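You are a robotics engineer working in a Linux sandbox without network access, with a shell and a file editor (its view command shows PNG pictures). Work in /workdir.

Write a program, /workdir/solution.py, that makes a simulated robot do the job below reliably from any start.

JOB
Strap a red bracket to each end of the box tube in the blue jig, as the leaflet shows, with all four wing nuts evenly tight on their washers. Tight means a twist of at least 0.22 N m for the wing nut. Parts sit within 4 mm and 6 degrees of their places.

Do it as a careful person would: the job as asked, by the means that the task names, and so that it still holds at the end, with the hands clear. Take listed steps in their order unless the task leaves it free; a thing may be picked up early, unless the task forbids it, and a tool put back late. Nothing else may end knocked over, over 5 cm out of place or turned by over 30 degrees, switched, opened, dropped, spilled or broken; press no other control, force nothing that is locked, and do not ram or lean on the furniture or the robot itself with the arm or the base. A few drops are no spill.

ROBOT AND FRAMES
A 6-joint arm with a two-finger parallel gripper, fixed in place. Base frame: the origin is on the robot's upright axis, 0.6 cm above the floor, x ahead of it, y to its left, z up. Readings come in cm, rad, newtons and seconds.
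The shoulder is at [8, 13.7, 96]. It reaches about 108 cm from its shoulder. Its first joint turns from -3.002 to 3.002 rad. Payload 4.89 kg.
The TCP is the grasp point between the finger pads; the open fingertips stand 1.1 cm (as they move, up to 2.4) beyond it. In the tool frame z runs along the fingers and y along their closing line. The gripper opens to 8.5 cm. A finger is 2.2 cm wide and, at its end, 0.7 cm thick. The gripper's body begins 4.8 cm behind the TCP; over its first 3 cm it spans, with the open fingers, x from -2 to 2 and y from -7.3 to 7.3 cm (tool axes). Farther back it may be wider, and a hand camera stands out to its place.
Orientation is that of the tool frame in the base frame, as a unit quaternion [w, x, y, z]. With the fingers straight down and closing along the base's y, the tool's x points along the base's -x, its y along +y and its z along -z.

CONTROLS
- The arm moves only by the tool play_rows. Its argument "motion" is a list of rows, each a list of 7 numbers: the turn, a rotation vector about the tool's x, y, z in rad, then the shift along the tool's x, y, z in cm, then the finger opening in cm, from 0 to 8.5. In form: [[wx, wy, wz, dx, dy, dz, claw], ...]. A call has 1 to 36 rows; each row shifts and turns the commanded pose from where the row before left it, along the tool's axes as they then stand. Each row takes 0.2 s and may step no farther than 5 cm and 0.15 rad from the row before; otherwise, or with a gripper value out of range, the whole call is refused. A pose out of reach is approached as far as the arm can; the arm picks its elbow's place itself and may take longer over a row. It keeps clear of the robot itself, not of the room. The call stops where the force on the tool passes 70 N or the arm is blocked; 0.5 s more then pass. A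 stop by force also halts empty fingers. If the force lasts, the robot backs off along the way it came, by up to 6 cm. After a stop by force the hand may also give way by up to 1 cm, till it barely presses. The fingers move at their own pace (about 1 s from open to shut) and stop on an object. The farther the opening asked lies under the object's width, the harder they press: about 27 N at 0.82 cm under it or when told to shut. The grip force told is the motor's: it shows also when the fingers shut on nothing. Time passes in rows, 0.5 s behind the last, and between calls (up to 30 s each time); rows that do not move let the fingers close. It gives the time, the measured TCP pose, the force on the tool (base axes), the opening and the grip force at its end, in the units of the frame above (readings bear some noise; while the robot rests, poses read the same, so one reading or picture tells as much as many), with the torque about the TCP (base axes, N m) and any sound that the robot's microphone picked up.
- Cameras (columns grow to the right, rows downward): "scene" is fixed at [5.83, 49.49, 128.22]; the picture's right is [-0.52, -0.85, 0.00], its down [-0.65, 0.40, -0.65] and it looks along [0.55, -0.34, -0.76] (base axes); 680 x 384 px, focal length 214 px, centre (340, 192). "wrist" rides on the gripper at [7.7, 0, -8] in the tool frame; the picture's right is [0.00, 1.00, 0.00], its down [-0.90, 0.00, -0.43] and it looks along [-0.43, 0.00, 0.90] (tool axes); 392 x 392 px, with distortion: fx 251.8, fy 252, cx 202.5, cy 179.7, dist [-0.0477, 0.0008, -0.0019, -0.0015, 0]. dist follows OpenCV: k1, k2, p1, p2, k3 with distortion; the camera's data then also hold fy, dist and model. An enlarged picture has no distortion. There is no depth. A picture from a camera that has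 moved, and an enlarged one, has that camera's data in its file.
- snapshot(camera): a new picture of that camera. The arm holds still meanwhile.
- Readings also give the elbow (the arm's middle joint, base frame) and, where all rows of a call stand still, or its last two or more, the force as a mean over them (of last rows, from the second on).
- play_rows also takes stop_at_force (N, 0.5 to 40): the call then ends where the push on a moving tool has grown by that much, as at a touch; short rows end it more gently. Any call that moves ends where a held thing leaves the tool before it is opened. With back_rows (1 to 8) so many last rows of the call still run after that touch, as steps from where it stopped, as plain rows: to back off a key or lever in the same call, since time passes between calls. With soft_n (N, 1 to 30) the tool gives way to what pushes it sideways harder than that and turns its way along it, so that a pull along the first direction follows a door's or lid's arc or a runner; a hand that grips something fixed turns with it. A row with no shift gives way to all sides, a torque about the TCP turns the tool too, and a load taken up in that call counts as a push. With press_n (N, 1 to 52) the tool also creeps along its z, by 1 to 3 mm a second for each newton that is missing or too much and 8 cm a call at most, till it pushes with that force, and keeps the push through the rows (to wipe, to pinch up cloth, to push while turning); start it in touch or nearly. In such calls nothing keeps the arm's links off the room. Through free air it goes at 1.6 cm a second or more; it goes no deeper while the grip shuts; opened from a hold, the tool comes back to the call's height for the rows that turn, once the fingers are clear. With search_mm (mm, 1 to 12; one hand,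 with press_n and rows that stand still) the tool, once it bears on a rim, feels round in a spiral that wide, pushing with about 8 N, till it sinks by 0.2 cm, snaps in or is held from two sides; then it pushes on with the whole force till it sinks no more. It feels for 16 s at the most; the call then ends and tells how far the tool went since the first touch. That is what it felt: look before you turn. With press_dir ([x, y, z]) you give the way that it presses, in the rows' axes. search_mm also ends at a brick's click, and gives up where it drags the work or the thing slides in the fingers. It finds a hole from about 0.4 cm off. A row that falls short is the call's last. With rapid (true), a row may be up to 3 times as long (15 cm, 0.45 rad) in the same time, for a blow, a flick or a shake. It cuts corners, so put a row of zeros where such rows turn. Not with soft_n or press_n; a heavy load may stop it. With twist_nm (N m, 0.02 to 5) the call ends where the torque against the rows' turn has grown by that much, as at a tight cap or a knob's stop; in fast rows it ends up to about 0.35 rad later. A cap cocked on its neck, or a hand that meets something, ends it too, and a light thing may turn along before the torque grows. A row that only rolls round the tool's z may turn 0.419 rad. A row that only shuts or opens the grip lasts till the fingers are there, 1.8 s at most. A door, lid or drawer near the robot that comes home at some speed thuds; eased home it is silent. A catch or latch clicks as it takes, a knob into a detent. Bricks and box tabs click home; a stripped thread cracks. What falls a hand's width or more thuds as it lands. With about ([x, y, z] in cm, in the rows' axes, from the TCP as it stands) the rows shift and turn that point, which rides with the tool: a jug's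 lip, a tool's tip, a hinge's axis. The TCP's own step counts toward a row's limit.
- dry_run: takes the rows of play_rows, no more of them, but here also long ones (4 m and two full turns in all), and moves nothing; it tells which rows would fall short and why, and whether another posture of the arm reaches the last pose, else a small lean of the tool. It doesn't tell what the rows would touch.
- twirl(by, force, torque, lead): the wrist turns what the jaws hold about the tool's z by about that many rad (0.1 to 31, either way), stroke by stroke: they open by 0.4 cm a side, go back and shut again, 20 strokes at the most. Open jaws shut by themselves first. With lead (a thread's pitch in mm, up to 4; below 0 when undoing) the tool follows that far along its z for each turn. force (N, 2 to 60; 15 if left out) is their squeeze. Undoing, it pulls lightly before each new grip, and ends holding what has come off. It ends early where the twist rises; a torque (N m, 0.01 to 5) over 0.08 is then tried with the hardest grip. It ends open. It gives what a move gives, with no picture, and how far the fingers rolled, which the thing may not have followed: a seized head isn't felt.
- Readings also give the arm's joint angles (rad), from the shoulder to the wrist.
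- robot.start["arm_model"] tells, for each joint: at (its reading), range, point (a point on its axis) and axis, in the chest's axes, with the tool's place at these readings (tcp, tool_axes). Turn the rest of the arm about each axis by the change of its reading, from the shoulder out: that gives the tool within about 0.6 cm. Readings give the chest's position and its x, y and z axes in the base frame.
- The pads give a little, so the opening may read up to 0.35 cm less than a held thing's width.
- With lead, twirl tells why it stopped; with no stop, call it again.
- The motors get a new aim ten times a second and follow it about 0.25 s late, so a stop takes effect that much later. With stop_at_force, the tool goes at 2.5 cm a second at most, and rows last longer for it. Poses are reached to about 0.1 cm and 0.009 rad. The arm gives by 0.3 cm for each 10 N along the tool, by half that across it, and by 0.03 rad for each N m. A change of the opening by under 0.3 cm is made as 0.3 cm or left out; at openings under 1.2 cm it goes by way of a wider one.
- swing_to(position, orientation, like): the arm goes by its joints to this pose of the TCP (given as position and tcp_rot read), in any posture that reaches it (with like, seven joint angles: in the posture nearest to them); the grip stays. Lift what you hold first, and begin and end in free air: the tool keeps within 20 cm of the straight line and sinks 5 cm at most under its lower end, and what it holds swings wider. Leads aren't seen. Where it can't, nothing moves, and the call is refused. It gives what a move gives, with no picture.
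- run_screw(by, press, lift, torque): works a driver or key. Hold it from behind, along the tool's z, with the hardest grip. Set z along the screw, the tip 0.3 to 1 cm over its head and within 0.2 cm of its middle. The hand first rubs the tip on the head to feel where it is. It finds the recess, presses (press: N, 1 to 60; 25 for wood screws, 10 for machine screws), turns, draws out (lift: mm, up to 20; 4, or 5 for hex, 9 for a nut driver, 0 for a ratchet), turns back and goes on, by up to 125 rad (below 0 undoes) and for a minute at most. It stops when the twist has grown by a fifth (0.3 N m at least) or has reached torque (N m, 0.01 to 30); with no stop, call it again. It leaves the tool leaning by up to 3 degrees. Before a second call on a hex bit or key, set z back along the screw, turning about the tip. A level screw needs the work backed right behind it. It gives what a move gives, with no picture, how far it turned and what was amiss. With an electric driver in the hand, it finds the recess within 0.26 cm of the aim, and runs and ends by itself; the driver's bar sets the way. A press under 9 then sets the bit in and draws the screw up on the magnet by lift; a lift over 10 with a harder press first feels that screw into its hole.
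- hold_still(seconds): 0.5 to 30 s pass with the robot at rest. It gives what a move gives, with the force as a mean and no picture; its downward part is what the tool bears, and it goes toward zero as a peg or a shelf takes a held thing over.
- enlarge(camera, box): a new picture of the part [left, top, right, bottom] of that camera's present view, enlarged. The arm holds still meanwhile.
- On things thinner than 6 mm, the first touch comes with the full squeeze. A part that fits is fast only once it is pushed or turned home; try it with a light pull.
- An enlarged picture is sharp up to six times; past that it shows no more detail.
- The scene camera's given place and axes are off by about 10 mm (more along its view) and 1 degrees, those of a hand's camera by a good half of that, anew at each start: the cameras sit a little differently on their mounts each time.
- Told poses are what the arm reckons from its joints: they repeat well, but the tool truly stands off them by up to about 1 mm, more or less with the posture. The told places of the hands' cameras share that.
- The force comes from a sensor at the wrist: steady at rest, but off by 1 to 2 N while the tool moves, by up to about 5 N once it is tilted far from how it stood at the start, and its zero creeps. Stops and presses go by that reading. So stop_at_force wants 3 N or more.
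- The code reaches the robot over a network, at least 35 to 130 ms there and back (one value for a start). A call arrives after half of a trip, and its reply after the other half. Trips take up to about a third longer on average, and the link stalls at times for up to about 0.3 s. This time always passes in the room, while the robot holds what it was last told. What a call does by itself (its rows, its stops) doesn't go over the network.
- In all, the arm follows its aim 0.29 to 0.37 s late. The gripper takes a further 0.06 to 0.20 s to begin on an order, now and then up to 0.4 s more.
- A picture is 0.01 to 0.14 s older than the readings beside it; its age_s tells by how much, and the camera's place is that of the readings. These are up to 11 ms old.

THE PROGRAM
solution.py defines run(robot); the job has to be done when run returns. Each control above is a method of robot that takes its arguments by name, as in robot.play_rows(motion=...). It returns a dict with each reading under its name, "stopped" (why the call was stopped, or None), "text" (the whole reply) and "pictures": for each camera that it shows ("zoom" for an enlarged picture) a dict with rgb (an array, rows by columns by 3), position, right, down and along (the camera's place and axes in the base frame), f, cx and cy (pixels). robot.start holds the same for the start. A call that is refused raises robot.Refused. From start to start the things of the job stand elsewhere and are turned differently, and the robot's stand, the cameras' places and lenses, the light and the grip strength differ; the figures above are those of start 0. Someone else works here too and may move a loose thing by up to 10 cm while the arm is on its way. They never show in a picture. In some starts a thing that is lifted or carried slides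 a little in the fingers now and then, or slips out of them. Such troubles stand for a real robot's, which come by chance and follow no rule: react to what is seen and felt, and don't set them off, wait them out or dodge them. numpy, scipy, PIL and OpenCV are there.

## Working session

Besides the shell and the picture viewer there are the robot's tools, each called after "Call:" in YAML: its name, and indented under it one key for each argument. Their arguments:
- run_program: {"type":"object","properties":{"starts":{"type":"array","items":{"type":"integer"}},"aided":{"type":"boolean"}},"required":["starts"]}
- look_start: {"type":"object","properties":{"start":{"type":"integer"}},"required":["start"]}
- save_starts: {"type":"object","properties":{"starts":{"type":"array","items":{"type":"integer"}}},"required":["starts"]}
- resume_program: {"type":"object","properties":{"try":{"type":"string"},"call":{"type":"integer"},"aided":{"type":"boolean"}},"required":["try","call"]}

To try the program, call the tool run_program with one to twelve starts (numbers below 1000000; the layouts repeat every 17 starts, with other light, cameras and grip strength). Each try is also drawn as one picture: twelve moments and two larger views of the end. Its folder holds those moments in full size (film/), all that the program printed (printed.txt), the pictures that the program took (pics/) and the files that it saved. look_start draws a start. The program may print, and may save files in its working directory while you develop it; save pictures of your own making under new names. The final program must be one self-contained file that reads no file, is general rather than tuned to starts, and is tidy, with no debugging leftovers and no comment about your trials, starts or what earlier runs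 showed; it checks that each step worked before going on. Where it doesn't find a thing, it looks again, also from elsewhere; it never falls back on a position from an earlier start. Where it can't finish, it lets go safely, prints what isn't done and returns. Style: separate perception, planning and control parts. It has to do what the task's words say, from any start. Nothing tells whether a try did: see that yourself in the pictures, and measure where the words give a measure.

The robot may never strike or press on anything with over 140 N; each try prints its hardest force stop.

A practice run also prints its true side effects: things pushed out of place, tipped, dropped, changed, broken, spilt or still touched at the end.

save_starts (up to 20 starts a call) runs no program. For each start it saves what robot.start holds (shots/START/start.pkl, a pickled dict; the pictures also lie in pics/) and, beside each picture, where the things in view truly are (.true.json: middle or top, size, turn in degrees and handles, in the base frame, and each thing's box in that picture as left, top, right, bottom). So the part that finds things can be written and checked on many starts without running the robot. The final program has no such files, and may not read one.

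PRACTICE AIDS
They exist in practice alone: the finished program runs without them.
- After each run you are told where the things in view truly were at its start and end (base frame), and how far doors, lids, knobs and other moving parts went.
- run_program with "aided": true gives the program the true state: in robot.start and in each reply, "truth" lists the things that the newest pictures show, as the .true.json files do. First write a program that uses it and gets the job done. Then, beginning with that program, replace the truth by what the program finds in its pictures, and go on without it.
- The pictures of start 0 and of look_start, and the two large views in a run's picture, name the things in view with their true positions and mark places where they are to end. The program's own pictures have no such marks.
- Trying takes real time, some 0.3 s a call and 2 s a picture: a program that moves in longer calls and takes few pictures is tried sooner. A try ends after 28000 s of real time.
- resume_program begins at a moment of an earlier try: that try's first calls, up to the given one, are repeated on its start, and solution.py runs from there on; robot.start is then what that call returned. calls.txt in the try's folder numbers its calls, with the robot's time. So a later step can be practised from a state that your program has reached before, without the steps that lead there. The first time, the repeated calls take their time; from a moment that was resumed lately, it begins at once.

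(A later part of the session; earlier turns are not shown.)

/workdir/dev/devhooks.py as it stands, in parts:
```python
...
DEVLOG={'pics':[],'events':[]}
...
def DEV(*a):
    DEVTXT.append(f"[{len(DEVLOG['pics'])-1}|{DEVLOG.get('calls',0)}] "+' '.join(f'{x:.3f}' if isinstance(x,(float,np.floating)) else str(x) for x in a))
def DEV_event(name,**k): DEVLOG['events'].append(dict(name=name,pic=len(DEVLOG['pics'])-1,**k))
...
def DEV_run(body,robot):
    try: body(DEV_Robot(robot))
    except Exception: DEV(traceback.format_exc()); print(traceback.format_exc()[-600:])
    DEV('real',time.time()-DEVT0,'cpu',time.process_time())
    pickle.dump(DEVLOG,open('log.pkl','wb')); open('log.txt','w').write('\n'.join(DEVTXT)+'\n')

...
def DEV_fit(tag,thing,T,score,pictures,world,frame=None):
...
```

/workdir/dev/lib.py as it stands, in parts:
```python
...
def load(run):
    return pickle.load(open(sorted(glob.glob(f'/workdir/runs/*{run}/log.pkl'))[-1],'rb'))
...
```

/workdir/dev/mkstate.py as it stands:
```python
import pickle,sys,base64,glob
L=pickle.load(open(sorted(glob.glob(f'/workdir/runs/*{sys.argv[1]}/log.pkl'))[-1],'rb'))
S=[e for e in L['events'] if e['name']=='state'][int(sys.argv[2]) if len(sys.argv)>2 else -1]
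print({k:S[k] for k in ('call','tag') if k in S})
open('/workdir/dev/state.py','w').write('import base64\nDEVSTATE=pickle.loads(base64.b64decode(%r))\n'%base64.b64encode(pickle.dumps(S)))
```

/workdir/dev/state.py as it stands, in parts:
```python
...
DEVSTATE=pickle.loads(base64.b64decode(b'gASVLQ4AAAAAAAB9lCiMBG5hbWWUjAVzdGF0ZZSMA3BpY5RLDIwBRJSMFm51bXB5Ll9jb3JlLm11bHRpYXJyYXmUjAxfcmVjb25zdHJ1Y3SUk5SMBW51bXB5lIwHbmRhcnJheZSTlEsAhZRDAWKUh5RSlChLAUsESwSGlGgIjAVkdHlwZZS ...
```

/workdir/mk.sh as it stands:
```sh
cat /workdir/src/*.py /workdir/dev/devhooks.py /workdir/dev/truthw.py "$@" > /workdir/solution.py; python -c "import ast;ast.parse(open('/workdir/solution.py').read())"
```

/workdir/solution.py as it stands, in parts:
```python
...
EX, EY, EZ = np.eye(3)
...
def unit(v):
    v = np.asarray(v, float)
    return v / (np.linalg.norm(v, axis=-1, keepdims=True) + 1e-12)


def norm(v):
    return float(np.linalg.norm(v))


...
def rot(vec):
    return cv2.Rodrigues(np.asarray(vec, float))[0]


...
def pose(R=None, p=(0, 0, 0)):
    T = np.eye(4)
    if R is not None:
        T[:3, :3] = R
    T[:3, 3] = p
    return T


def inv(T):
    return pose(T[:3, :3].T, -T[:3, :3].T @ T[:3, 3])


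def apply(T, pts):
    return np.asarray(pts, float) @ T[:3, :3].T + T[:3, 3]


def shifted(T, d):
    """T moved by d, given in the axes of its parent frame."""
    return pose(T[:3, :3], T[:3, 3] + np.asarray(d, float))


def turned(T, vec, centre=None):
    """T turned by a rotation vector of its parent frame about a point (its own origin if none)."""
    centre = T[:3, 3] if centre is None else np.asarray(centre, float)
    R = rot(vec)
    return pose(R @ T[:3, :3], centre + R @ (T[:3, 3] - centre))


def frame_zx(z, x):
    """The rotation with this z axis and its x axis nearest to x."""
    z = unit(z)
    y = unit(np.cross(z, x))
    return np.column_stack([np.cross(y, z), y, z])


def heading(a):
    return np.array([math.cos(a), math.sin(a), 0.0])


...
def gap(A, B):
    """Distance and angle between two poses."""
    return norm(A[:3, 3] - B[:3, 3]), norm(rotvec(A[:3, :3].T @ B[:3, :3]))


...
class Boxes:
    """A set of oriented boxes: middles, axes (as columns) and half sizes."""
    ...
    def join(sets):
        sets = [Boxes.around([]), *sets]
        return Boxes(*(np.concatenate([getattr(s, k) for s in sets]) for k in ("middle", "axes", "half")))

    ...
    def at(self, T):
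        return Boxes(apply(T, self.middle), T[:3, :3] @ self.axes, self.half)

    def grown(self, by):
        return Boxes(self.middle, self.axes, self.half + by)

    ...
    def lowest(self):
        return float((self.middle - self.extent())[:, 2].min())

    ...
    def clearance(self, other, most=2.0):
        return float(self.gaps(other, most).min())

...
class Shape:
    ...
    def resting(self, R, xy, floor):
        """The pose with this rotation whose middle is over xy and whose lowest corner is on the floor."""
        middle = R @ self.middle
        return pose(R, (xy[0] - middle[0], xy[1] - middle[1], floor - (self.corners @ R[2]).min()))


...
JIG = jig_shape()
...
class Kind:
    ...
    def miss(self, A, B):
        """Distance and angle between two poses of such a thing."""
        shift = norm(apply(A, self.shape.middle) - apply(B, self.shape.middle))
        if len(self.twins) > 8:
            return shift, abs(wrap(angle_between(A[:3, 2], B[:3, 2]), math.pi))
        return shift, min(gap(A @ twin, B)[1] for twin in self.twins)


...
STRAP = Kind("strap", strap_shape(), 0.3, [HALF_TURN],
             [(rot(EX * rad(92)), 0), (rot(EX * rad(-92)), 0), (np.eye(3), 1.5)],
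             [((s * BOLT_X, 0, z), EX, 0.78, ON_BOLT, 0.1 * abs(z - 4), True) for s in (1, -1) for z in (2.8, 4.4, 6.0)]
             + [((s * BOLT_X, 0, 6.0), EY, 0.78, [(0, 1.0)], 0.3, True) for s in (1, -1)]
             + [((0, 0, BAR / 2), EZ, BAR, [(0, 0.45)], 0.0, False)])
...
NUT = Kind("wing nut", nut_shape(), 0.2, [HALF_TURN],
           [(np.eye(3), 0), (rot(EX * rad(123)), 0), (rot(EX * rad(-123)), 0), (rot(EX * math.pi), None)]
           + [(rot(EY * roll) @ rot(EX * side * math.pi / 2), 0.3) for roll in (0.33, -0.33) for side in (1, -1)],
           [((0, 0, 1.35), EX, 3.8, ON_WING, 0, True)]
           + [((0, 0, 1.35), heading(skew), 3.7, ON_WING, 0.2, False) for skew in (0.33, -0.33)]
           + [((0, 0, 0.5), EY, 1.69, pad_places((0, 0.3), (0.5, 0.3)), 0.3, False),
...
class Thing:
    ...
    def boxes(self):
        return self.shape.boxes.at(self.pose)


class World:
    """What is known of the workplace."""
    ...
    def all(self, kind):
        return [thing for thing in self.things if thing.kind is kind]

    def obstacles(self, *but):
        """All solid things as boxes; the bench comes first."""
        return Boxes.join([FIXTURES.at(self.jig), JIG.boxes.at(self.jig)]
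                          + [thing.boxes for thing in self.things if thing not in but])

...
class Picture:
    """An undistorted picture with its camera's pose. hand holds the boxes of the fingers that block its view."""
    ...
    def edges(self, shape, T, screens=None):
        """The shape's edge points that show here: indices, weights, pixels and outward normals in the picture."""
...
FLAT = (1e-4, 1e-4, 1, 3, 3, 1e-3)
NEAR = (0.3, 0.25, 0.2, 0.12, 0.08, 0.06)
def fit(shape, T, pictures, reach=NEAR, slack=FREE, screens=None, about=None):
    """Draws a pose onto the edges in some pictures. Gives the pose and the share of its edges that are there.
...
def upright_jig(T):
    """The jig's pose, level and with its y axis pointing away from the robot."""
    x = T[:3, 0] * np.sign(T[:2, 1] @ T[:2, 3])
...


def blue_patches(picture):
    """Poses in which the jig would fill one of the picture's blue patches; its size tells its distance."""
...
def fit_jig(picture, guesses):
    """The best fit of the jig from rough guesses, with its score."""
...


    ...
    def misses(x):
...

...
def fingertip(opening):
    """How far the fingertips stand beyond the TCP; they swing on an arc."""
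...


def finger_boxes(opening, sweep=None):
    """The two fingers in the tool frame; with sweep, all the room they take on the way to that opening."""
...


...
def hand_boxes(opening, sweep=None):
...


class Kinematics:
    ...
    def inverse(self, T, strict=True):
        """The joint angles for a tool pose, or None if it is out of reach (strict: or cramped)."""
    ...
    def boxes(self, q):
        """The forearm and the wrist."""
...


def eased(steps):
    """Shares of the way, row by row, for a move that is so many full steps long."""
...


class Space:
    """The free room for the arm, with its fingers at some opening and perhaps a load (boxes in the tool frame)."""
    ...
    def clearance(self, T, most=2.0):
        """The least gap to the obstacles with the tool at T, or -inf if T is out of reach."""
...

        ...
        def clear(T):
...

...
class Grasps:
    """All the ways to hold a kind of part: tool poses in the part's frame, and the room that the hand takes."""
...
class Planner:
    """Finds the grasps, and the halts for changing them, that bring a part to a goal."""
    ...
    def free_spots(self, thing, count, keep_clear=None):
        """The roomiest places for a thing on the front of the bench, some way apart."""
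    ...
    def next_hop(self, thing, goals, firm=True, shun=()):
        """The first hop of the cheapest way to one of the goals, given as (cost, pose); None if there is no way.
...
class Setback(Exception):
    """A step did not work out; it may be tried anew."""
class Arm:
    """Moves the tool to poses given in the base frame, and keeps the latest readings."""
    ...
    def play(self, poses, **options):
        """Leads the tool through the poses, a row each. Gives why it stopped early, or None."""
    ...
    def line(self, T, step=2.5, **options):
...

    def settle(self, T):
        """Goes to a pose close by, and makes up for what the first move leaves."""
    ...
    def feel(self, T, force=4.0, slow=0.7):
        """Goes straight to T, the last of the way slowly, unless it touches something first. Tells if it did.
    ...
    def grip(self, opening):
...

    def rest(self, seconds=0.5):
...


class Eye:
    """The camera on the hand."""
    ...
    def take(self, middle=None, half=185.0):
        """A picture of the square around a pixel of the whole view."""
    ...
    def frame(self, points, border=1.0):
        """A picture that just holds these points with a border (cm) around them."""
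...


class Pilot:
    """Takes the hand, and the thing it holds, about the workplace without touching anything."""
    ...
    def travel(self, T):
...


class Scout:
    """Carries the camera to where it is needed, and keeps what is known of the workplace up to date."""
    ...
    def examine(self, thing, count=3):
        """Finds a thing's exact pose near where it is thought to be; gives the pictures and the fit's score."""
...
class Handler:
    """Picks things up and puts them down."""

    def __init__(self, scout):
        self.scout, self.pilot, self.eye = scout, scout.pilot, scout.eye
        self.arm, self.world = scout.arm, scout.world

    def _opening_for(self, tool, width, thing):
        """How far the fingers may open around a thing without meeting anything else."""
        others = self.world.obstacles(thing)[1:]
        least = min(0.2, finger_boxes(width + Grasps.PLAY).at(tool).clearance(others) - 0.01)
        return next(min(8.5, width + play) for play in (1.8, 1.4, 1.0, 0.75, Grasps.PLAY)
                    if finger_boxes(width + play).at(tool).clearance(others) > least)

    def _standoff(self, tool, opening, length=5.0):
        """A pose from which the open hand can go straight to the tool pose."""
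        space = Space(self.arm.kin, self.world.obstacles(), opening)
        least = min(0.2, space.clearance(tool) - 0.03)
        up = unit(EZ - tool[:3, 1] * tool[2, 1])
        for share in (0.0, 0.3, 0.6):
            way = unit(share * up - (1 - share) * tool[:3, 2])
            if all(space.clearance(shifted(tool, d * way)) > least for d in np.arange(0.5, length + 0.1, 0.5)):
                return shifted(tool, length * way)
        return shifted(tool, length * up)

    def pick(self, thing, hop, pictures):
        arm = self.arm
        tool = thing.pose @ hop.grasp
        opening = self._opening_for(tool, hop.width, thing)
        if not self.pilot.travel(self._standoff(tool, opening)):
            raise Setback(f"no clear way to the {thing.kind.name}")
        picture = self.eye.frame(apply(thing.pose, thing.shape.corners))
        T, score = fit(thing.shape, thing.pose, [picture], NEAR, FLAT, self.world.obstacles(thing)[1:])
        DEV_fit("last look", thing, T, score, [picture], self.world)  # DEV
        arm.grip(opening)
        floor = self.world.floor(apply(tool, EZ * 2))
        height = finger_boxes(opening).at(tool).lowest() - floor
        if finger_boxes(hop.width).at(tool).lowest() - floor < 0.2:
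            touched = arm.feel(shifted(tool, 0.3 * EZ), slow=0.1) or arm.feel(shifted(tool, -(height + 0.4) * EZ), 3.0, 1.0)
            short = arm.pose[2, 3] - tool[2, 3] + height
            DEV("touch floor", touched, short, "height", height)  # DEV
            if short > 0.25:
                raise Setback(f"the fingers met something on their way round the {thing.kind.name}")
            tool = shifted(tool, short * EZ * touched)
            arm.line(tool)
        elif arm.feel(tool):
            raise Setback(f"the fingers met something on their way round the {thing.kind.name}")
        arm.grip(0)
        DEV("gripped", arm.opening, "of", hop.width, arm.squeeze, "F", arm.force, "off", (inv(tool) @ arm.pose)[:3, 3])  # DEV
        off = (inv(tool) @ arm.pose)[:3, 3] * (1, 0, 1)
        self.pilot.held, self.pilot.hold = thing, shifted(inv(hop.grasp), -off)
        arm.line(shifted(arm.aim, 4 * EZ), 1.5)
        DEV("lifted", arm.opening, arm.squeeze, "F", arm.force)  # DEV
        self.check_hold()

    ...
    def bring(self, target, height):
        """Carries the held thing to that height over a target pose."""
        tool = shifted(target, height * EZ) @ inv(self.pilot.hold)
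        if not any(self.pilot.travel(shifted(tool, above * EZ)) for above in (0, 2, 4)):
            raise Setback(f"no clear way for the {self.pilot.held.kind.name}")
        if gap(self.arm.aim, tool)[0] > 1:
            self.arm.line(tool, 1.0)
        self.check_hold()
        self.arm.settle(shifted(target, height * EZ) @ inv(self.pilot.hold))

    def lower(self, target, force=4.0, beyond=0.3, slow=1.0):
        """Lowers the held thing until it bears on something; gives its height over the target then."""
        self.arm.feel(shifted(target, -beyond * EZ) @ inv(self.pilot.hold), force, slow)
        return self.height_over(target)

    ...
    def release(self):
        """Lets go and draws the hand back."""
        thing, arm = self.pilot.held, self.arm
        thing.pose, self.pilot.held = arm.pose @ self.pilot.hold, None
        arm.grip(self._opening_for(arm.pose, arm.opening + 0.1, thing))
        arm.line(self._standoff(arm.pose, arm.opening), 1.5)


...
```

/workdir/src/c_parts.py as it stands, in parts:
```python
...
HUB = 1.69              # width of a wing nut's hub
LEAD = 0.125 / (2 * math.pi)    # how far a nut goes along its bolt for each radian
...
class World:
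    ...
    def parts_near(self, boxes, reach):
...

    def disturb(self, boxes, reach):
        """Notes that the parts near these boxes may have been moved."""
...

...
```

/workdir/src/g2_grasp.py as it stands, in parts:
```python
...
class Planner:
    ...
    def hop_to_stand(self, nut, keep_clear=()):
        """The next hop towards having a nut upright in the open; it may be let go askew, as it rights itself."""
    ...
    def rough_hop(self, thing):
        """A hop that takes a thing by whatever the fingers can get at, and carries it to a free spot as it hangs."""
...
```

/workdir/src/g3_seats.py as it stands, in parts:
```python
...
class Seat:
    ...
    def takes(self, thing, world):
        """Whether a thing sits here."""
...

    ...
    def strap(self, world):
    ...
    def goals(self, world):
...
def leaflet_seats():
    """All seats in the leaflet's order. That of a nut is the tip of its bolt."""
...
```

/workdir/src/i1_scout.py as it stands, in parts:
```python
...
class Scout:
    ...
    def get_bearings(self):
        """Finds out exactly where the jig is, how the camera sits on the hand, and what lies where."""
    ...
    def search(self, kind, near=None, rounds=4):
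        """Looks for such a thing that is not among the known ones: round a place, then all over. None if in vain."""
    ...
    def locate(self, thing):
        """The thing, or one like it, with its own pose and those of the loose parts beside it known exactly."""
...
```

```bash
cd /workdir; cat > /tmp/v1.py <<'E'
exec(open('/workdir/dev/lib.py').read())
o=[]
for s in range(37):
    st=pickle.load(open(f'/workdir/shots/{s}/start.pkl','rb')); p=Picture(st['pictures']['scene']); T,sc=fit_jig(p,blue_patches(p)); o.append(round(sc,2))
    if s<17: print(s,apply(inv(upright_jig(T)),st['position']).round(0),end=' ')
print(o)
E
python /tmp/v1.py
cat > src/i2_handle.py <<'E'
class Handler:
    """Picks things up and puts them down."""

    # Sideways offsets with which a part is offered to its seat, one after the other.
    OFFERS = [np.zeros(3)] + [0.13 * heading(k * math.pi / 3) for k in (0, 3, 1, 4, 2, 5)]

    def __init__(self, pilot, eye):
        self.pilot, self.eye, self.arm, self.world = pilot, eye, pilot.arm, pilot.world
        self.origin = None      # the tool's pose when it took the thing that it holds
        self.width = 0.0        # the fingers' opening on that thing

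    def _opening_for(self, tool, width, thing):
        """How far the fingers may open around a thing without meeting anything else."""
        others = self.world.obstacles(thing)[1:]
        least = min(0.2, finger_boxes(width + Grasps.PLAY).at(tool).clearance(others) - 0.01)
        return next(min(8.5, width + play) for play in (1.8, 1.4, 1.0, 0.75, Grasps.PLAY)
                    if finger_boxes(width + play).at(tool).clearance(others) > least)

    def _standoff(self, tool, opening, length=5.0):
        """A pose from which the open hand can go straight to the tool pose."""
        space = Space(self.arm.kin, self.world.obstacles(), opening)
        least = min(0.2, space.clearance(tool) - 0.03)
        up = unit(EZ - tool[:3, 1] * tool[2, 1])
        for share in (0.0, 0.3, 0.6):
            way = unit(share * up - (1 - share) * tool[:3, 2])
            if all(space.clearance(shifted(tool, d * way)) > least for d in np.arange(0.5, length + 0.1, 0.5)):
                return shifted(tool, length * way)
        return shifted(tool, length * up)

    def pick(self, thing, hop, exactly):
        """Takes a thing and lifts it. With exactly, it has to sit in the fingers as planned."""
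        arm, tool = self.arm, thing.pose @ hop.grasp
        opening = self._opening_for(tool, hop.width, thing)
        thing.misses.append(tool)
        if not self.pilot.travel(self._standoff(tool, opening)):
            arm.grip(opening)
            if not self.pilot.travel(self._standoff(tool, opening)):
                raise Setback(f"no clear way to the {thing.kind.name}")
        self.world.disturb(thing.boxes, 0.6)
        if len(thing.misses) == 1 and not self._still_there(thing):
            raise Setback(f"the {thing.kind.name} has been moved")
        arm.grip(opening)
        tool = self._reach_round(thing, tool, hop.width)
        arm.grip(hop.width - 0.7 if thing.kind.round else 0)
        DEV("gripped", arm.opening, "of", hop.width, arm.squeeze, "F", arm.force, "off", (inv(tool) @ arm.pose)[:3, 3])  # DEV
        if arm.opening < arm.claw + 0.12 or (exactly and abs(arm.opening - hop.width + 0.03) > 0.16):
            arm.grip(opening)
            raise Setback(f"the fingers did not get the {thing.kind.name}")
        off = (inv(tool) @ arm.pose)[:3, 3] * (1, 0, 1)
        self.pilot.held, self.pilot.hold = thing, shifted(inv(hop.grasp), -off)
        self.origin, self.width = arm.pose, arm.opening
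        if arm.feel(shifted(arm.aim, 1.4 * EZ), 25, 0.0):
            raise Setback(f"the {thing.kind.name} is caught on something")
        arm.line(shifted(arm.aim, 2.6 * EZ), 1.5)
        self.check_hold(exactly)

    def _still_there(self, thing):
        picture, screens = self.eye.frame(apply(thing.pose, thing.shape.corners)), self.world.obstacles(thing)[1:]
        T, score = fit(thing.shape, thing.pose, [picture], NEAR, FLAT, screens)
        DEV_fit("last look", thing, T, score, [picture], self.world)  # DEV
        hidden = picture.edges(thing.shape, thing.pose, screens)[1].sum() < 20
        return hidden or (score > 0.7 * thing.kind.sure and thing.kind.miss(T, thing.pose)[0] < 0.3)

    def _reach_round(self, thing, tool, width):
        """Brings the open fingers round a thing; if it lies low, they feel for the floor. Gives the pose taken."""
        arm = self.arm
        floor = self.world.floor(thing.middle, thing)
        if finger_boxes(width).at(tool).lowest() - floor < 0.2:
            height = finger_boxes(arm.claw).at(tool).lowest() - floor
            touched = arm.feel(shifted(tool, 0.3 * EZ), slow=0.1) or arm.feel(shifted(tool, -(height + 0.3) * EZ), 3.0, 1.0)
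            short = (arm.pose[2, 3] - tool[2, 3] + height) * touched
            DEV("touch floor", touched, short, "height", height)  # DEV
            if short < 0.2 or short < height + 0.1:
                tool = shifted(tool, short * (short < 0.2) * EZ)
                arm.line(tool)
                return tool
        elif not arm.feel(tool) or gap(arm.pose, tool)[0] < 0.15:
            return tool
        raise Setback(f"the fingers met something on their way round the {thing.kind.name}")

    def holding(self):
        return self.arm.opening > max(self.arm.claw + 0.12, 0.3 * self.width)

    def check_hold(self, exactly):
        """Looks how the held thing sits in the fingers; it may have slid or swung."""
        thing, arm = self.pilot.held, self.arm
        if not self.holding():
            raise Setback(f"the {thing.kind.name} slipped out of the fingers")
        picture = self.eye.frame(apply(arm.pose @ self.pilot.hold, thing.shape.corners), 0.9)
        pinch = picture.tool @ pose(None, EZ * (fingertip(arm.opening) - 0.4))
        thing.pose = picture.tool @ self.pilot.hold
        slides = ([(0, 0, 0)] + [(s * turn, 0, 0) for turn in (0.08, 0.2, 0.4) for s in (1, -1)]
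                  + [(0, *(far * heading(k * math.pi / 3))[:2]) for far in (0.4, 0.8) for k in range(6)])
        fits = [fit(thing.shape, pinch @ pose(rot(EY * turn), (x, 0, z)) @ inv(pinch) @ thing.pose, [picture], NEAR,
                    (0.03, 0.1, 0.03, 0.15, 0.03, 0.1), about=pinch) for turn, x, z in slides]
        T, score = max(fits, key=lambda found: found[1] + 0.03 * (found is fits[0]))
        DEV_fit(f"in hand (first {fits[0][1]:.2f})", thing, T, score, [picture], self.world, pinch)  # DEV
        if score > 0.9 * thing.kind.sure:
            thing.pose, self.pilot.hold = T, inv(picture.tool) @ T
        elif exactly:
            raise Setback(f"the {thing.kind.name} does not sit in the fingers as it should")

    def bring(self, target, height, exactly):
        """Carries the held thing to that height over a target pose."""
        pilot, over = self.pilot, shifted(target, height * EZ)
        tool = over @ inv(pilot.hold)
        if not any(pilot.travel(shifted(tool, above * EZ)) for above in (0, 2, 4)):
            raise Setback(f"no clear way for the {pilot.held.kind.name}")
        for _ in range(3):
            self.check_hold(exactly)
            tool = over @ inv(pilot.hold)
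            if pilot.space().clearance(tool) < 0.1:
                if exactly:
                    raise Setback(f"the {pilot.held.kind.name} has swung too far in the fingers")
                return
            shift, turn = gap(self.arm.aim, tool)
            self.arm.settle(tool)
            if shift < 0.5 and turn < 0.06:
                break

    def lower(self, target, force, beyond, slow):
        """Lowers the held thing until it bears on something; gives its height over the target then."""
        self.arm.feel(shifted(target, -beyond * EZ) @ inv(self.pilot.hold), force, slow)
        height = (self.arm.pose @ self.pilot.hold)[2, 3] - target[2, 3]
        DEV("height", height, "lateral", ((self.arm.pose @ self.pilot.hold)[:3, 3] - target[:3, 3]) @ self.world.jig[:3, :2], "F", self.arm.force, self.arm.torque, self.arm.opening)  # DEV
        if not self.holding():
            raise Setback(f"the {self.pilot.held.kind.name} was pushed out of the fingers")
        return height

    def lay(self, target):
        """Puts the held thing down in the open."""
        self.bring(target, 2.5, False)
        self.arm.feel(shifted(self.arm.aim, -4 * EZ), 4.0, 2.3)
        self.pilot.held.misses.clear()
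        self.release()

    def insert(self, target, seat):
        """Lowers the held thing into its seat and lets go."""
        self.bring(target, seat.entry, True)
        for k, offset in enumerate(self.OFFERS):
            if k:
                self.arm.line(shifted(self.arm.aim, 0.5 * EZ))
                self.check_hold(True)
                self.arm.settle(shifted(target, offset + (seat.entry - 0.8) * EZ) @ inv(self.pilot.hold))
            if self.lower(shifted(target, offset), seat.push, seat.drop + 0.3 + Arm.GIVE * seat.push, seat.entry) < 0.22:
                return self.release()
        raise Setback(f"the {seat.name} would not go into its place")

    def release(self):
        """Lets go and draws the hand back."""
        thing, arm = self.pilot.held, self.arm
        thing.pose, self.pilot.held = arm.pose @ self.pilot.hold, None
        self.world.disturb(thing.boxes, 0.4)
        arm.grip(self._opening_for(arm.pose, arm.opening + 0.1, thing))
        self.withdraw()

    def withdraw(self):
        self.arm.line(self._standoff(self.arm.pose, self.arm.opening), 1.5)

    def recover(self):
        """After a setback: puts back what the hand holds, notes what it has lost, and gets it clear."""
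        arm, pilot, thing = self.arm, self.pilot, self.pilot.held
        arm.rest(1.0)
        arm.aim = arm.pose
        self.world.disturb(hand_boxes(arm.opening).at(arm.pose), 1.5)
        if thing is not None and self.holding():
            if gap(arm.pose, self.origin)[0] > 2:
                arm.line(shifted(arm.aim, 2 * EZ), 1.0)
                pilot.travel(shifted(self.origin, 3 * EZ))
            arm.feel(shifted(arm.aim, EZ * (self.world.bench - arm.aim[2, 3])), 5.0, 50)
            self.release()
        elif thing is not None:
            T, pilot.held = arm.pose @ pilot.hold, None
            middle = apply(T, thing.shape.middle)
            thing.pose = thing.shape.resting(T[:3, :3], middle, self.world.floor(middle, thing))
            self.world.disturb(thing.boxes, 6.0)
        if pilot.space().clearance(arm.aim) < 1:
            self.withdraw()


E
cat > src/i3_wrench.py <<'E'
class Wrench:
    """Threads wing nuts on and tightens them, with the fingers on the hub between the wings."""

    WIDE = 5.2      # an opening that clears the wings
    ROLL = 2.9      # how far the wrist is rolled either way

    def __init__(self, handler, scout):
        self.handler, self.scout, self.pilot = handler, scout, handler.pilot
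        self.arm, self.world = handler.arm, handler.world

    def _roll(self, tool):
        return self.arm.kin.inverse(tool, strict=False)[5]

    def start(self, tip, seat):
        """Sets the held nut on the tip of a bolt and turns it, pressing lightly, until its thread has caught."""
        arm, pilot, nut = self.arm, self.pilot, self.pilot.held
        tip = turned(tip, EZ * (self._roll(tip @ inv(pilot.hold)) + self.ROLL - 0.1))
        for offset in self.handler.OFFERS:
            self.handler.bring(shifted(tip, offset), seat.entry, True)
            height = self.handler.lower(shifted(tip, offset), seat.push, 0.5, 1.0)
            if abs(height) < 0.3:
                centre = (arm.pose @ pilot.hold)[:3, 3]
                arm.play([turned(arm.aim, -EZ * 0.145 * k, centre) for k in range(1, 37)], press_n=5, twist_nm=0.15)
                sunk = centre[2] - (arm.pose @ pilot.hold)[2, 3]
                DEV("first stroke: sunk", sunk, "h", (arm.pose @ pilot.hold)[2, 3] - self.world.jig[2, 3], "F", arm.force, arm.torque, "roll", self._roll(arm.pose))  # DEV
                if sunk > 0.06 and not arm.stopped:
                    T = arm.pose @ pilot.hold
                    nut.pose = pose(frame_zx(EZ, T[:3, 0]), tip[:3, 3] - sunk * EZ)
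                    nut.fitted, pilot.held = True, None
                    arm.grip(self.WIDE)
                    return
            arm.line(shifted(arm.aim, 1.0 * EZ), 0.5)
        raise Setback(f"the {seat.name} did not catch its thread")

    def _grasp(self, nut):
        """Shuts the fingers on a nut's hub, with the wrist rolled back as far as the wings allow."""
        arm = self.arm
        place = nut.pose[:3, 3] + EZ * (0.35 + fingertip(HUB))
        tool = min((pose(frame_zx(-EZ, s * nut.pose[:3, 0]), place) for s in (1, -1)),
                   key=lambda T: (self._roll(T) + self.ROLL) % (2 * math.pi))
        if gap(arm.pose, tool)[0] < 1:
            back = self._roll(arm.aim) - self._roll(tool)
            arm.play([tool @ pose(rot(EZ * back * (1 - s))) for s in eased(abs(back) / 0.4)] + [tool])
        else:
            self.leave()
            if not self.pilot.travel(shifted(tool, 3 * EZ)) or arm.feel(tool, 6.0, 0.0):
                raise Setback("the fingers did not get round a wing nut")
        arm.grip(0)
        DEV("hub", arm.opening, "F", arm.force, arm.torque, "off", (inv(tool) @ arm.pose)[:3, 3], "roll", self._roll(arm.pose))  # DEV
        if abs(arm.opening - HUB) > 0.25:
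            arm.grip(self.WIDE)
            raise Setback("a wing nut is not on its bolt as it should be")

    def _turn(self, nut, angle, step, **options):
        """Turns the nut in the fingers clockwise; gives how far it went."""
        arm = self.arm
        before, count = self._roll(arm.pose), math.ceil(abs(angle) / step)
        arm.play([arm.aim @ pose(rot(EZ * angle * k / count)) for k in (*range(1, count + 1), count, count)], **options)
        done = self._roll(arm.pose) - before
        nut.pose = shifted(turned(nut.pose, -EZ * done), -EZ * LEAD * done)
        DEV("turned", done, "h", nut.pose[2, 3] - self.world.jig[2, 3], "F", arm.force, arm.torque, arm.opening)  # DEV
        return done

    def run(self, nut, height):
        """Runs a nut down to this height over the jig's plate. Tells if it got snug before."""
        while (angle := (nut.pose[2, 3] - self.world.jig[2, 3] - height) / LEAD) > 0.1:
            self._grasp(nut)
            self._turn(nut, min(angle, self.ROLL - self._roll(self.arm.aim)), 0.2, twist_nm=0.12)
            snug = bool(self.arm.stopped)
            self.arm.grip(self.WIDE)
            if snug:
                return True
        return False

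    def leave(self):
        """Lifts the open fingers off whatever nut they are round."""
        if self.pilot.space().clearance(self.arm.aim) < 1:
            self.arm.line(shifted(self.arm.aim, 3.5 * EZ), 1.5)


E
cat > src/j_job.py <<'E'
# ======================================================================
# The job
# ======================================================================

def sight_jig(arm, eye):
    """The jig's rough pose from the fixed camera or, failing that, from the hand's as the hand turns on the spot."""
    def pictures():
        yield Picture(arm.robot.start["pictures"]["scene"])
        for turn in (0, 1.3, -2.6):
            arm.line(turned(arm.aim, EZ * turn))
            yield eye.take()

    for picture in pictures():
        T, score = fit_jig(picture, blue_patches(picture))
        if score > 0.3:
            return upright_jig(T)
    raise Setback("the blue jig was not found")


class Job:
    TRIES = 12      # picks, good and bad, that may be spent on one part

    def __init__(self, robot, seats):
        self.seats, self.troubles = seats, (Setback, robot.Refused)
        self.arm = Arm(robot)
        eye = Eye(self.arm)
        self.world = World(sight_jig(self.arm, eye))
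        self.pilot, self.planner = Pilot(self.arm, self.world), Planner(self.arm.kin, self.world)
        self.scout, self.handler = Scout(self.pilot, eye), Handler(self.pilot, eye)
        self.wrench = Wrench(self.handler, self.scout)

    def persist(self, step, tries):
        """Repeats a step, clearing up after setbacks, until it tells that it is done. Tells if it came to that."""
        for _ in range(tries):
            DEV_state(self)  # DEV
            try:
                if step():
                    return True
            except self.troubles as trouble:
                print(f"Setback: {trouble}.")
                DEV("SETBACK", trouble)  # DEV
                self.handler.recover()
        return False

    def fetch(self, kind, near):
        """A loose part of this kind, looked at closely: the one last handled, or else that nearest to a point."""
        loose = self.world.loose(kind) or [self.scout.search(kind)]
        if loose[0] is None:
            raise Lost(f"no loose {kind.name} was found")
        return self.scout.locate(min(loose, key=lambda thing: (thing is not self.handler.last, norm(thing.middle - near))))

    def shift(self, thing, hop):
        """Takes a thing to a halt in the open; by a rough grasp if there is no proper one."""
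        if hop is None or len(thing.misses) > 2:
            hop = self.planner.rough_hop(thing) or hop
        if hop is None:
            thing.exact = False
            raise Setback(f"there is no way to get hold of the {thing.kind.name}")
        self.handler.pick(thing, hop, False)
        self.handler.lay(hop.target)

    def clear_nut(self, passed):
        """A step towards having no loose nut on the jig, next to it or among the straps. Tells if none is left."""
        world = self.world
        zone = Boxes.join([JIG.boxes.at(world.jig).grown(2.5), *(strap.boxes for strap in world.loose(STRAP))])
        nuts = [thing for thing in world.parts_near(zone, 2.5) if thing.kind is NUT and passed.count(thing) < 4]
        if not nuts:
            return True
        nut = self.scout.locate(min(nuts, key=passed.count))
        passed.append(nut)
        if nut in world.parts_near(zone, 2.5):
            reserved = [spot for strap in world.loose(STRAP)[:1] for spot in self.planner.free_spots(strap, 1)]
            self.shift(nut, self.planner.hop_to_stand(nut, reserved))
        return False

    def is_filled(self, seat):
        part = seat.part
        if part and part.kind is not NUT and not part.exact:
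            if not (self.scout.examine(part, 0.8) and seat.takes(part, self.world)):
                part.fitted, part.exact, seat.part = False, False, None
        return seat.part is not None

    def next_seat(self):
        """The first seat that lacks its part. Parts that later ones hold in place are not checked again."""
        reached = max((seat.stage for seat in self.seats if seat.part), default=0)
        return next((seat for seat in self.seats if seat.stage >= reached and not self.is_filled(seat)), None)

    def fill(self, seat):
        """A step towards having a part in this seat. Tells if it is there."""
        world, planner = self.world, self.planner
        if seat.stage > 2 and not seat.strap(world).exact:
            self.scout.examine(seat.strap(world), 0.8)
        thing = self.fetch(seat.kind, seat.aim(world)[:3, 3])
        if thing.kind is NUT or not seat.takes(thing, world):
            if thing.kind is NUT:
                hop = planner.next_hop(thing, seat.goals(world), [])
            else:
                hop = (planner.next_hop(thing, seat.goals(world), planner.free_spots(thing, 3))
                       or planner.next_hop(thing, seat.goals(world), planner.free_spots(thing, 8)))
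            if hop is None or not hop.last or len(thing.misses) > 3:
                self.shift(thing, planner.hop_to_stand(thing) if thing.kind is NUT else None if hop and hop.last else hop)
                return False
            self.handler.pick(thing, hop, True)
            if thing.kind is not NUT:
                self.handler.insert(hop.target, seat)
                return False
            self.wrench.start(hop.target, seat)
        seat.part, thing.fitted = thing, True
        if thing.kind is NUT:
            self.wrench.run(thing, 6.9)
            self.wrench.leave()
        return True

    def do(self):
        if not self.world.surveyed:  # DEV
            self.scout.get_bearings()
        passed = []
        if not any(seat.part for seat in self.seats):  # DEV
            self.persist(lambda: self.clear_nut(passed), self.TRIES)
        for _ in range(len(self.seats) + 5):
            seat = self.next_seat()
            if seat is None:
                break
            DEV("=====", seat.name, self.arm.reply["time_s"])  # DEV
            if not self.persist(lambda: self.fill(seat), self.TRIES):
                raise Lost(f"the {seat.name} could not be put in place")
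        DEV_state(self)  # DEV


class Lost(Exception):
    pass


E
python - <<'E'
def sub(p,a,b,n=1):
    s=open(p).read(); assert a in s,(p,a); open(p,'w').write(s.replace(a,b,n))
sub('/workdir/src/i2_handle.py',"        self.origin = None      # the tool's pose when it took the thing that it holds\n","        self.last = None        # the thing taken last\n        self.origin = None      # the tool's pose as it took that thing\n")
sub('/workdir/src/i2_handle.py',"self.origin, self.width = arm.pose, arm.opening","self.last, self.origin, self.width = thing, arm.pose, arm.opening")
E
cat >> dev/devhooks.py <<'E'

def DEV_state(job):
    W=job.world
    DEV_event('state',call=DEVLOG['calls']+DEVLOG.get('base',0),D=job.scout.eye.correction,jig=W.jig,world=[(t.kind.name,t.pose) for t in W.things],flags=[(t.exact,t.fitted,list(t.misses)) for t in W.things],
              seats=[W.things.index(s.part) if s.part else None for s in job.seats],claw=job.arm.claw,aim=job.arm.aim)
    DEV('state',sum(e['name']=='state' for e in DEVLOG['events'])-1,'t',job.arm.reply['time_s'],'real',round(time.time()-DEVT0),'cpu',round(time.process_time()))
E
cat > dev/resume.py <<'E'
def DEV_resume(robot):
    global sight_jig
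    sight_jig=lambda a,e: DEVSTATE['jig']
    DEVLOG['base']=DEVSTATE['call']
    job=Job(robot,leaflet_seats()); job.scout.eye.correction=DEVSTATE['D']; W=job.world; W.surveyed=True
    job.arm.claw=DEVSTATE['claw']; job.arm.aim=DEVSTATE['aim']
    K={k.name:k for k in list(globals().values()) if isinstance(k,Kind)}
    W.things=[Thing(K[n],T) for n,T in DEVSTATE['world']]
    for t,(e,f,m) in zip(W.things,DEVSTATE['flags']): t.exact,t.fitted,t.misses=e,f,m
    for s,k in zip(job.seats,DEVSTATE['seats']): s.part=None if k is None else W.things[k]
    return job
def body(robot): DEV_resume(robot).do()
def run(robot): DEV_run(body,robot)
E
cat > dev/full.py <<'E'
def body(robot): Job(robot,leaflet_seats()).do()
def run(robot): DEV_run(body,robot)
E
sh mk.sh dev/full.py; python -m pyflakes solution.py 2>&1 | head
```

```text
0 [ 27. -37.  25.] 1 [-35. -17.  26.] 2 [-10. -14.  28.] 3 [-28. -19.  28.] 4 [-46. -40.  35.] 5 [-10. -22.  32.] 6 [-23.  -9.  24.] 7 [ 12. -17.  26.] 8 [ 27. -31.  31.] 9 [ 18. -30.  33.] 10 [-34. -26.  26.] 11 [ -4. -13.  25.] 12 [-20. -34.  26.] 13 [ 13. -19.  26.] 14 [-10. -27.  35.] 15 [-41. -24.  30.] 16 [  7. -15.  32.] [0.54, 0.54, 0.44, 0.65, 0.51, 0.59, 0.62, 0.63, 0.47, 0.62, 0.62, 0.59, 0.61, 0.59, 0.49, 0.6, 0.62, 0.54, 0.5, 0.53, 0.6, 0.47, 0.56, 0.6, 0.65, 0.46, 0.64, 0.56, 0.63, 0.62, 0.57, 0.64, 0.5, 0.59, 0.62, 0.62, 0.52]
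python3.13: No module named pyflakes
```

Call:
run_program:
  starts: [7,8,5]
  aided: true

```text
start 7: the program ran to its end; ended at 992 s after 559 calls; force stops 0; side effects: none; picture: runs/022_start7/film.png
truly, at the start (base frame, cm): box tube middle [13.9, 79.9, 76.3], turned -157.0 degrees; black bolt strap middle [48.5, 64.3, 73.8], turned -34.0 degrees; red angle bracket middle [23.7, 68.6, 77.1], turned -109.0 degrees; large washer middle [66.4, 38.0, 75.6], turned -138.0 degrees; large washer middle [70.4, 33.5, 75.6], turned -138.0 degrees; black bolt strap middle [62.8, 51.3, 73.8], turned -35.0 degrees; red angle bracket middle [30.9, 66.3, 77.1], turned -109.0 degrees; large washer middle [70.0, 41.3, 75.6], turned -138.0 degrees; large washer middle [74.1, 36.9, 75.6], turned -138.0 degrees; wing nut middle [67.7, 29.8, 75.3], turned 5.0 degrees; wing nut middle [54.5, 24.4, 74.1], turned -125.0 degrees; wing nut middle [58.8, 22.6, 74.1], turned -45.0 degrees; wing nut middle [76.7, 40.6, 74.1], turned 85.0 degrees; square picket middle [69.5, 14.6, 84.0], turned -41.0 degrees; square picket middle [72.5, 18.0, 84.0], turned -41.0 degrees; peg board middle [66.5, 34.1, 74.6], turned -48.0 degrees
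truly, at the end (base frame, cm): box tube middle [47.2, 47.6, 77.3], turned 139.0 degrees; red angle bracket middle [54.4, 41.2, 78.7], turned 48.0 degrees; large washer middle [38.3, 36.0, 73.4], turned -173.0 degrees; large washer middle [70.4, 33.5, 75.6], turned -138.0 degrees; black bolt strap middle [54.3, 41.4, 77.8], turned 48.0 degrees; red angle bracket middle [40.0, 54.0, 78.7], turned -132.0 degrees; large washer middle [70.1, 41.3, 75.6], turned -138.0 degrees; large washer middle [74.1, 36.9, 75.6], turned -138.0 degrees; wing nut middle [67.5, 29.8, 75.3], turned 5.0 degrees; wing nut middle [54.5, 24.4, 74.1], turned -125.0 degrees; wing nut middle [58.8, 22.6, 74.1], turned -45.0 degrees; wing nut middle [76.7, 40.6, 74.1], turned 85.0 degrees; peg board middle [66.6, 34.1, 74.6], turned -48.0 degrees; batten board middle [26.7, 67.6, 76.0], turned -19.0 degrees; square picket middle [69.5, 14.6, 84.0], turned -41.0 degrees; square picket middle [72.5, 18.0, 84.0], turned -41.0 degrees
Setback: no clear way for the strap.
Setback: the fingers did not get the washer.
Setback: the fingers did not get the washer.
Setback: the fingers did not get the washer.
Setback: the fingers did not get the washer.
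Setback: the fingers did not get the washer.
Setback: the fingers did not get the washer.
Setback: the fingers did not get the washer.
Setback: the fingers did not get the washer.
Setback: the fingers did not get the washer.
Setback: the fingers did not get the washer.
Setback: the fingers did not get the washer.
Traceback (most recent call last):
  File "solution.py", line 2108, in DEV_run
    try: body(DEV_Robot(robot))
         ~~~~^^^^^^^^^^^^^^^^^^
  File "solution.py", line 2150, in body
    def body(robot): Job(robot,leaflet_seats()).do()
                     ~~~~~~~~~~~~~~~~~~~~~~~~~~~~~^^
  File "solution.py", line 2079, in do
    raise Lost(f"the {seat.name} could not be put in place")
<run_path>.Lost: the left rear washer could not be put in place

start 8: the program ran to its end; ended at 872 s after 491 calls; force stops 0; side effects: none; picture: runs/022_start8/film.png
truly, at the start (base frame, cm): box tube middle [30.5, 84.6, 76.1], turned 68.0 degrees; black bolt strap middle [65.2, 68.3, 73.6], turned -54.0 degrees; red angle bracket middle [49.0, 79.0, 76.9], turned -130.0 degrees; large washer middle [72.9, 36.1, 75.4], turned -142.0 degrees; black bolt strap middle [74.4, 60.0, 73.6], turned -58.0 degrees; red angle bracket middle [54.8, 74.2, 76.9], turned -130.0 degrees; large washer middle [76.9, 39.2, 75.4], turned -142.0 degrees; wing nut middle [58.0, 40.0, 73.8], turned -86.0 degrees; wing nut middle [82.5, 54.9, 74.1], turned -161.0 degrees; wing nut middle [65.3, 42.4, 74.6], turned -76.0 degrees; wing nut middle [85.0, 46.8, 74.0], turned -83.0 degrees; square picket middle [76.3, 17.8, 83.8], turned -51.0 degrees; square picket middle [79.8, 20.7, 83.8], turned -51.0 degrees; square picket middle [83.3, 23.5, 83.8], turned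 -51.0 degrees; square picket middle [86.8, 26.4, 83.8], turned -51.0 degrees; peg board middle [72.8, 32.2, 74.4], turned -52.0 degrees
truly, at the end (base frame, cm): box tube middle [30.5, 84.6, 76.1], turned 68.0 degrees; black bolt strap middle [53.8, 61.3, 77.6], turned 39.0 degrees; red angle bracket middle [49.0, 79.0, 76.9], turned -130.0 degrees; black bolt strap middle [37.1, 61.9, 73.6], turned 40.0 degrees; red angle bracket middle [54.8, 74.2, 76.9], turned -130.0 degrees; wing nut middle [48.0, 44.1, 74.1], turned 97.0 degrees; wing nut middle [54.1, 36.9, 74.1], turned 160.0 degrees; batten board middle [51.4, 77.0, 75.8], turned -40.0 degrees; leaflet middle [77.3, 76.4, 87.8], turned -50.0 degrees; peg board middle [72.8, 32.2, 74.4], turned -52.0 degrees
Setback: the fingers did not get the wing nut.
Traceback (most recent call last):
  File "solution.py", line 2108, in DEV_run
    try: body(DEV_Robot(robot))
         ~~~~^^^^^^^^^^^^^^^^^^
  File "solution.py", line 2150, in body
    def body(robot): Job(robot,leaflet_seats()).do()
                     ~~~~~~~~~~~~~~~~~~~~~~~~~~~~~^^
  File "solution.py", line 2079, in do
    raise Lost(f"the {seat.name} could not be put in place")
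<run_path>.Lost: the right strap could not be put in place

start 5: the program ran to its end; ended at 2249 s after 1195 calls; force stops 0; side effects: none; picture: runs/022_start5/film.png
truly, at the start (base frame, cm): box tube middle [20.4, 83.5, 76.6], turned 54.0 degrees; black bolt strap middle [54.9, 62.9, 74.1], turned -42.0 degrees; red angle bracket middle [28.6, 63.4, 77.4], turned -115.0 degrees; large washer middle [70.2, 44.2, 75.9], turned -131.0 degrees; large washer middle [74.7, 40.2, 75.9], turned -131.0 degrees; black bolt strap middle [64.7, 55.6, 74.1], turned -35.0 degrees; red angle bracket middle [35.4, 60.2, 77.4], turned -115.0 degrees; large washer middle [73.5, 47.9, 75.9], turned -131.0 degrees; large washer middle [78.0, 44.0, 75.9], turned -131.0 degrees; wing nut middle [54.9, 36.9, 74.5], turned -83.0 degrees; wing nut middle [69.9, 50.3, 74.4], turned -154.0 degrees; wing nut middle [65.8, 54.7, 74.5], turned -172.0 degrees; wing nut middle [56.7, 26.0, 74.5], turned 132.0 degrees; batten board middle [31.4, 62.1, 76.3], turned -25.0 degrees
truly, at the end (base frame, cm): box tube middle [50.8, 50.6, 77.7], turned -37.0 degrees; red angle bracket middle [58.4, 44.9, 79.1], turned 50.0 degrees; large washer middle [60.7, 48.3, 81.1], turned -44.0 degrees; black bolt strap middle [58.2, 45.0, 78.1], turned -128.0 degrees; red angle bracket middle [43.2, 56.4, 79.1], turned -127.0 degrees; large washer middle [40.8, 53.0, 81.1], turned -65.0 degrees; large washer middle [55.6, 41.9, 81.1], turned -89.0 degrees; wing nut middle [42.4, 38.3, 74.4], turned -37.0 degrees; wing nut middle [45.8, 59.4, 82.2], turned -23.0 degrees; batten board middle [31.5, 62.0, 76.3], turned -25.0 degrees; peg board middle [70.8, 40.3, 74.9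], turned -41.0 degrees; square picket middle [75.7, 19.7, 84.3], turned -37.0 degrees; square picket middle [78.4, 23.3, 84.3], turned -37.0 degrees; square picket middle [81.1, 26.9, 84.3], turned -37.0 degrees; leaflet middle [65.1, 73.3, 88.4], turned -35.0 degrees; square picket middle [83.8, 30.5, 84.3], turned -37.0 degrees
Setback: the wing nut slipped out of the fingers.
Setback: no clear way for the strap.
Setback: no clear way for the strap.
Setback: no clear way for the strap.
Setback: no clear way for the strap.
Setback: no clear way for the strap.
Setback: no clear way for the strap.
Setback: the bracket has swung too far in the fingers.
Setback: the fingers did not get the washer.
Setback: the fingers did not get the washer.
Traceback (most recent call last):
  File "solution.py", line 2108, in DEV_run
    try: body(DEV_Robot(robot))
         ~~~~^^^^^^^^^^^^^^^^^^
  File "solution.py", line 2150, in body
    def body(robot): Job(robot,leaflet_seats()).do()
                     ~~~~~~~~~~~~~~~~~~~~~~~~~~~~~^^
  File "solution.py", line 2079, in do
    raise Lost(f"the {seat.name} could not be put in place")
<run_path>.Lost: the left front wing nut could not be put in place
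```

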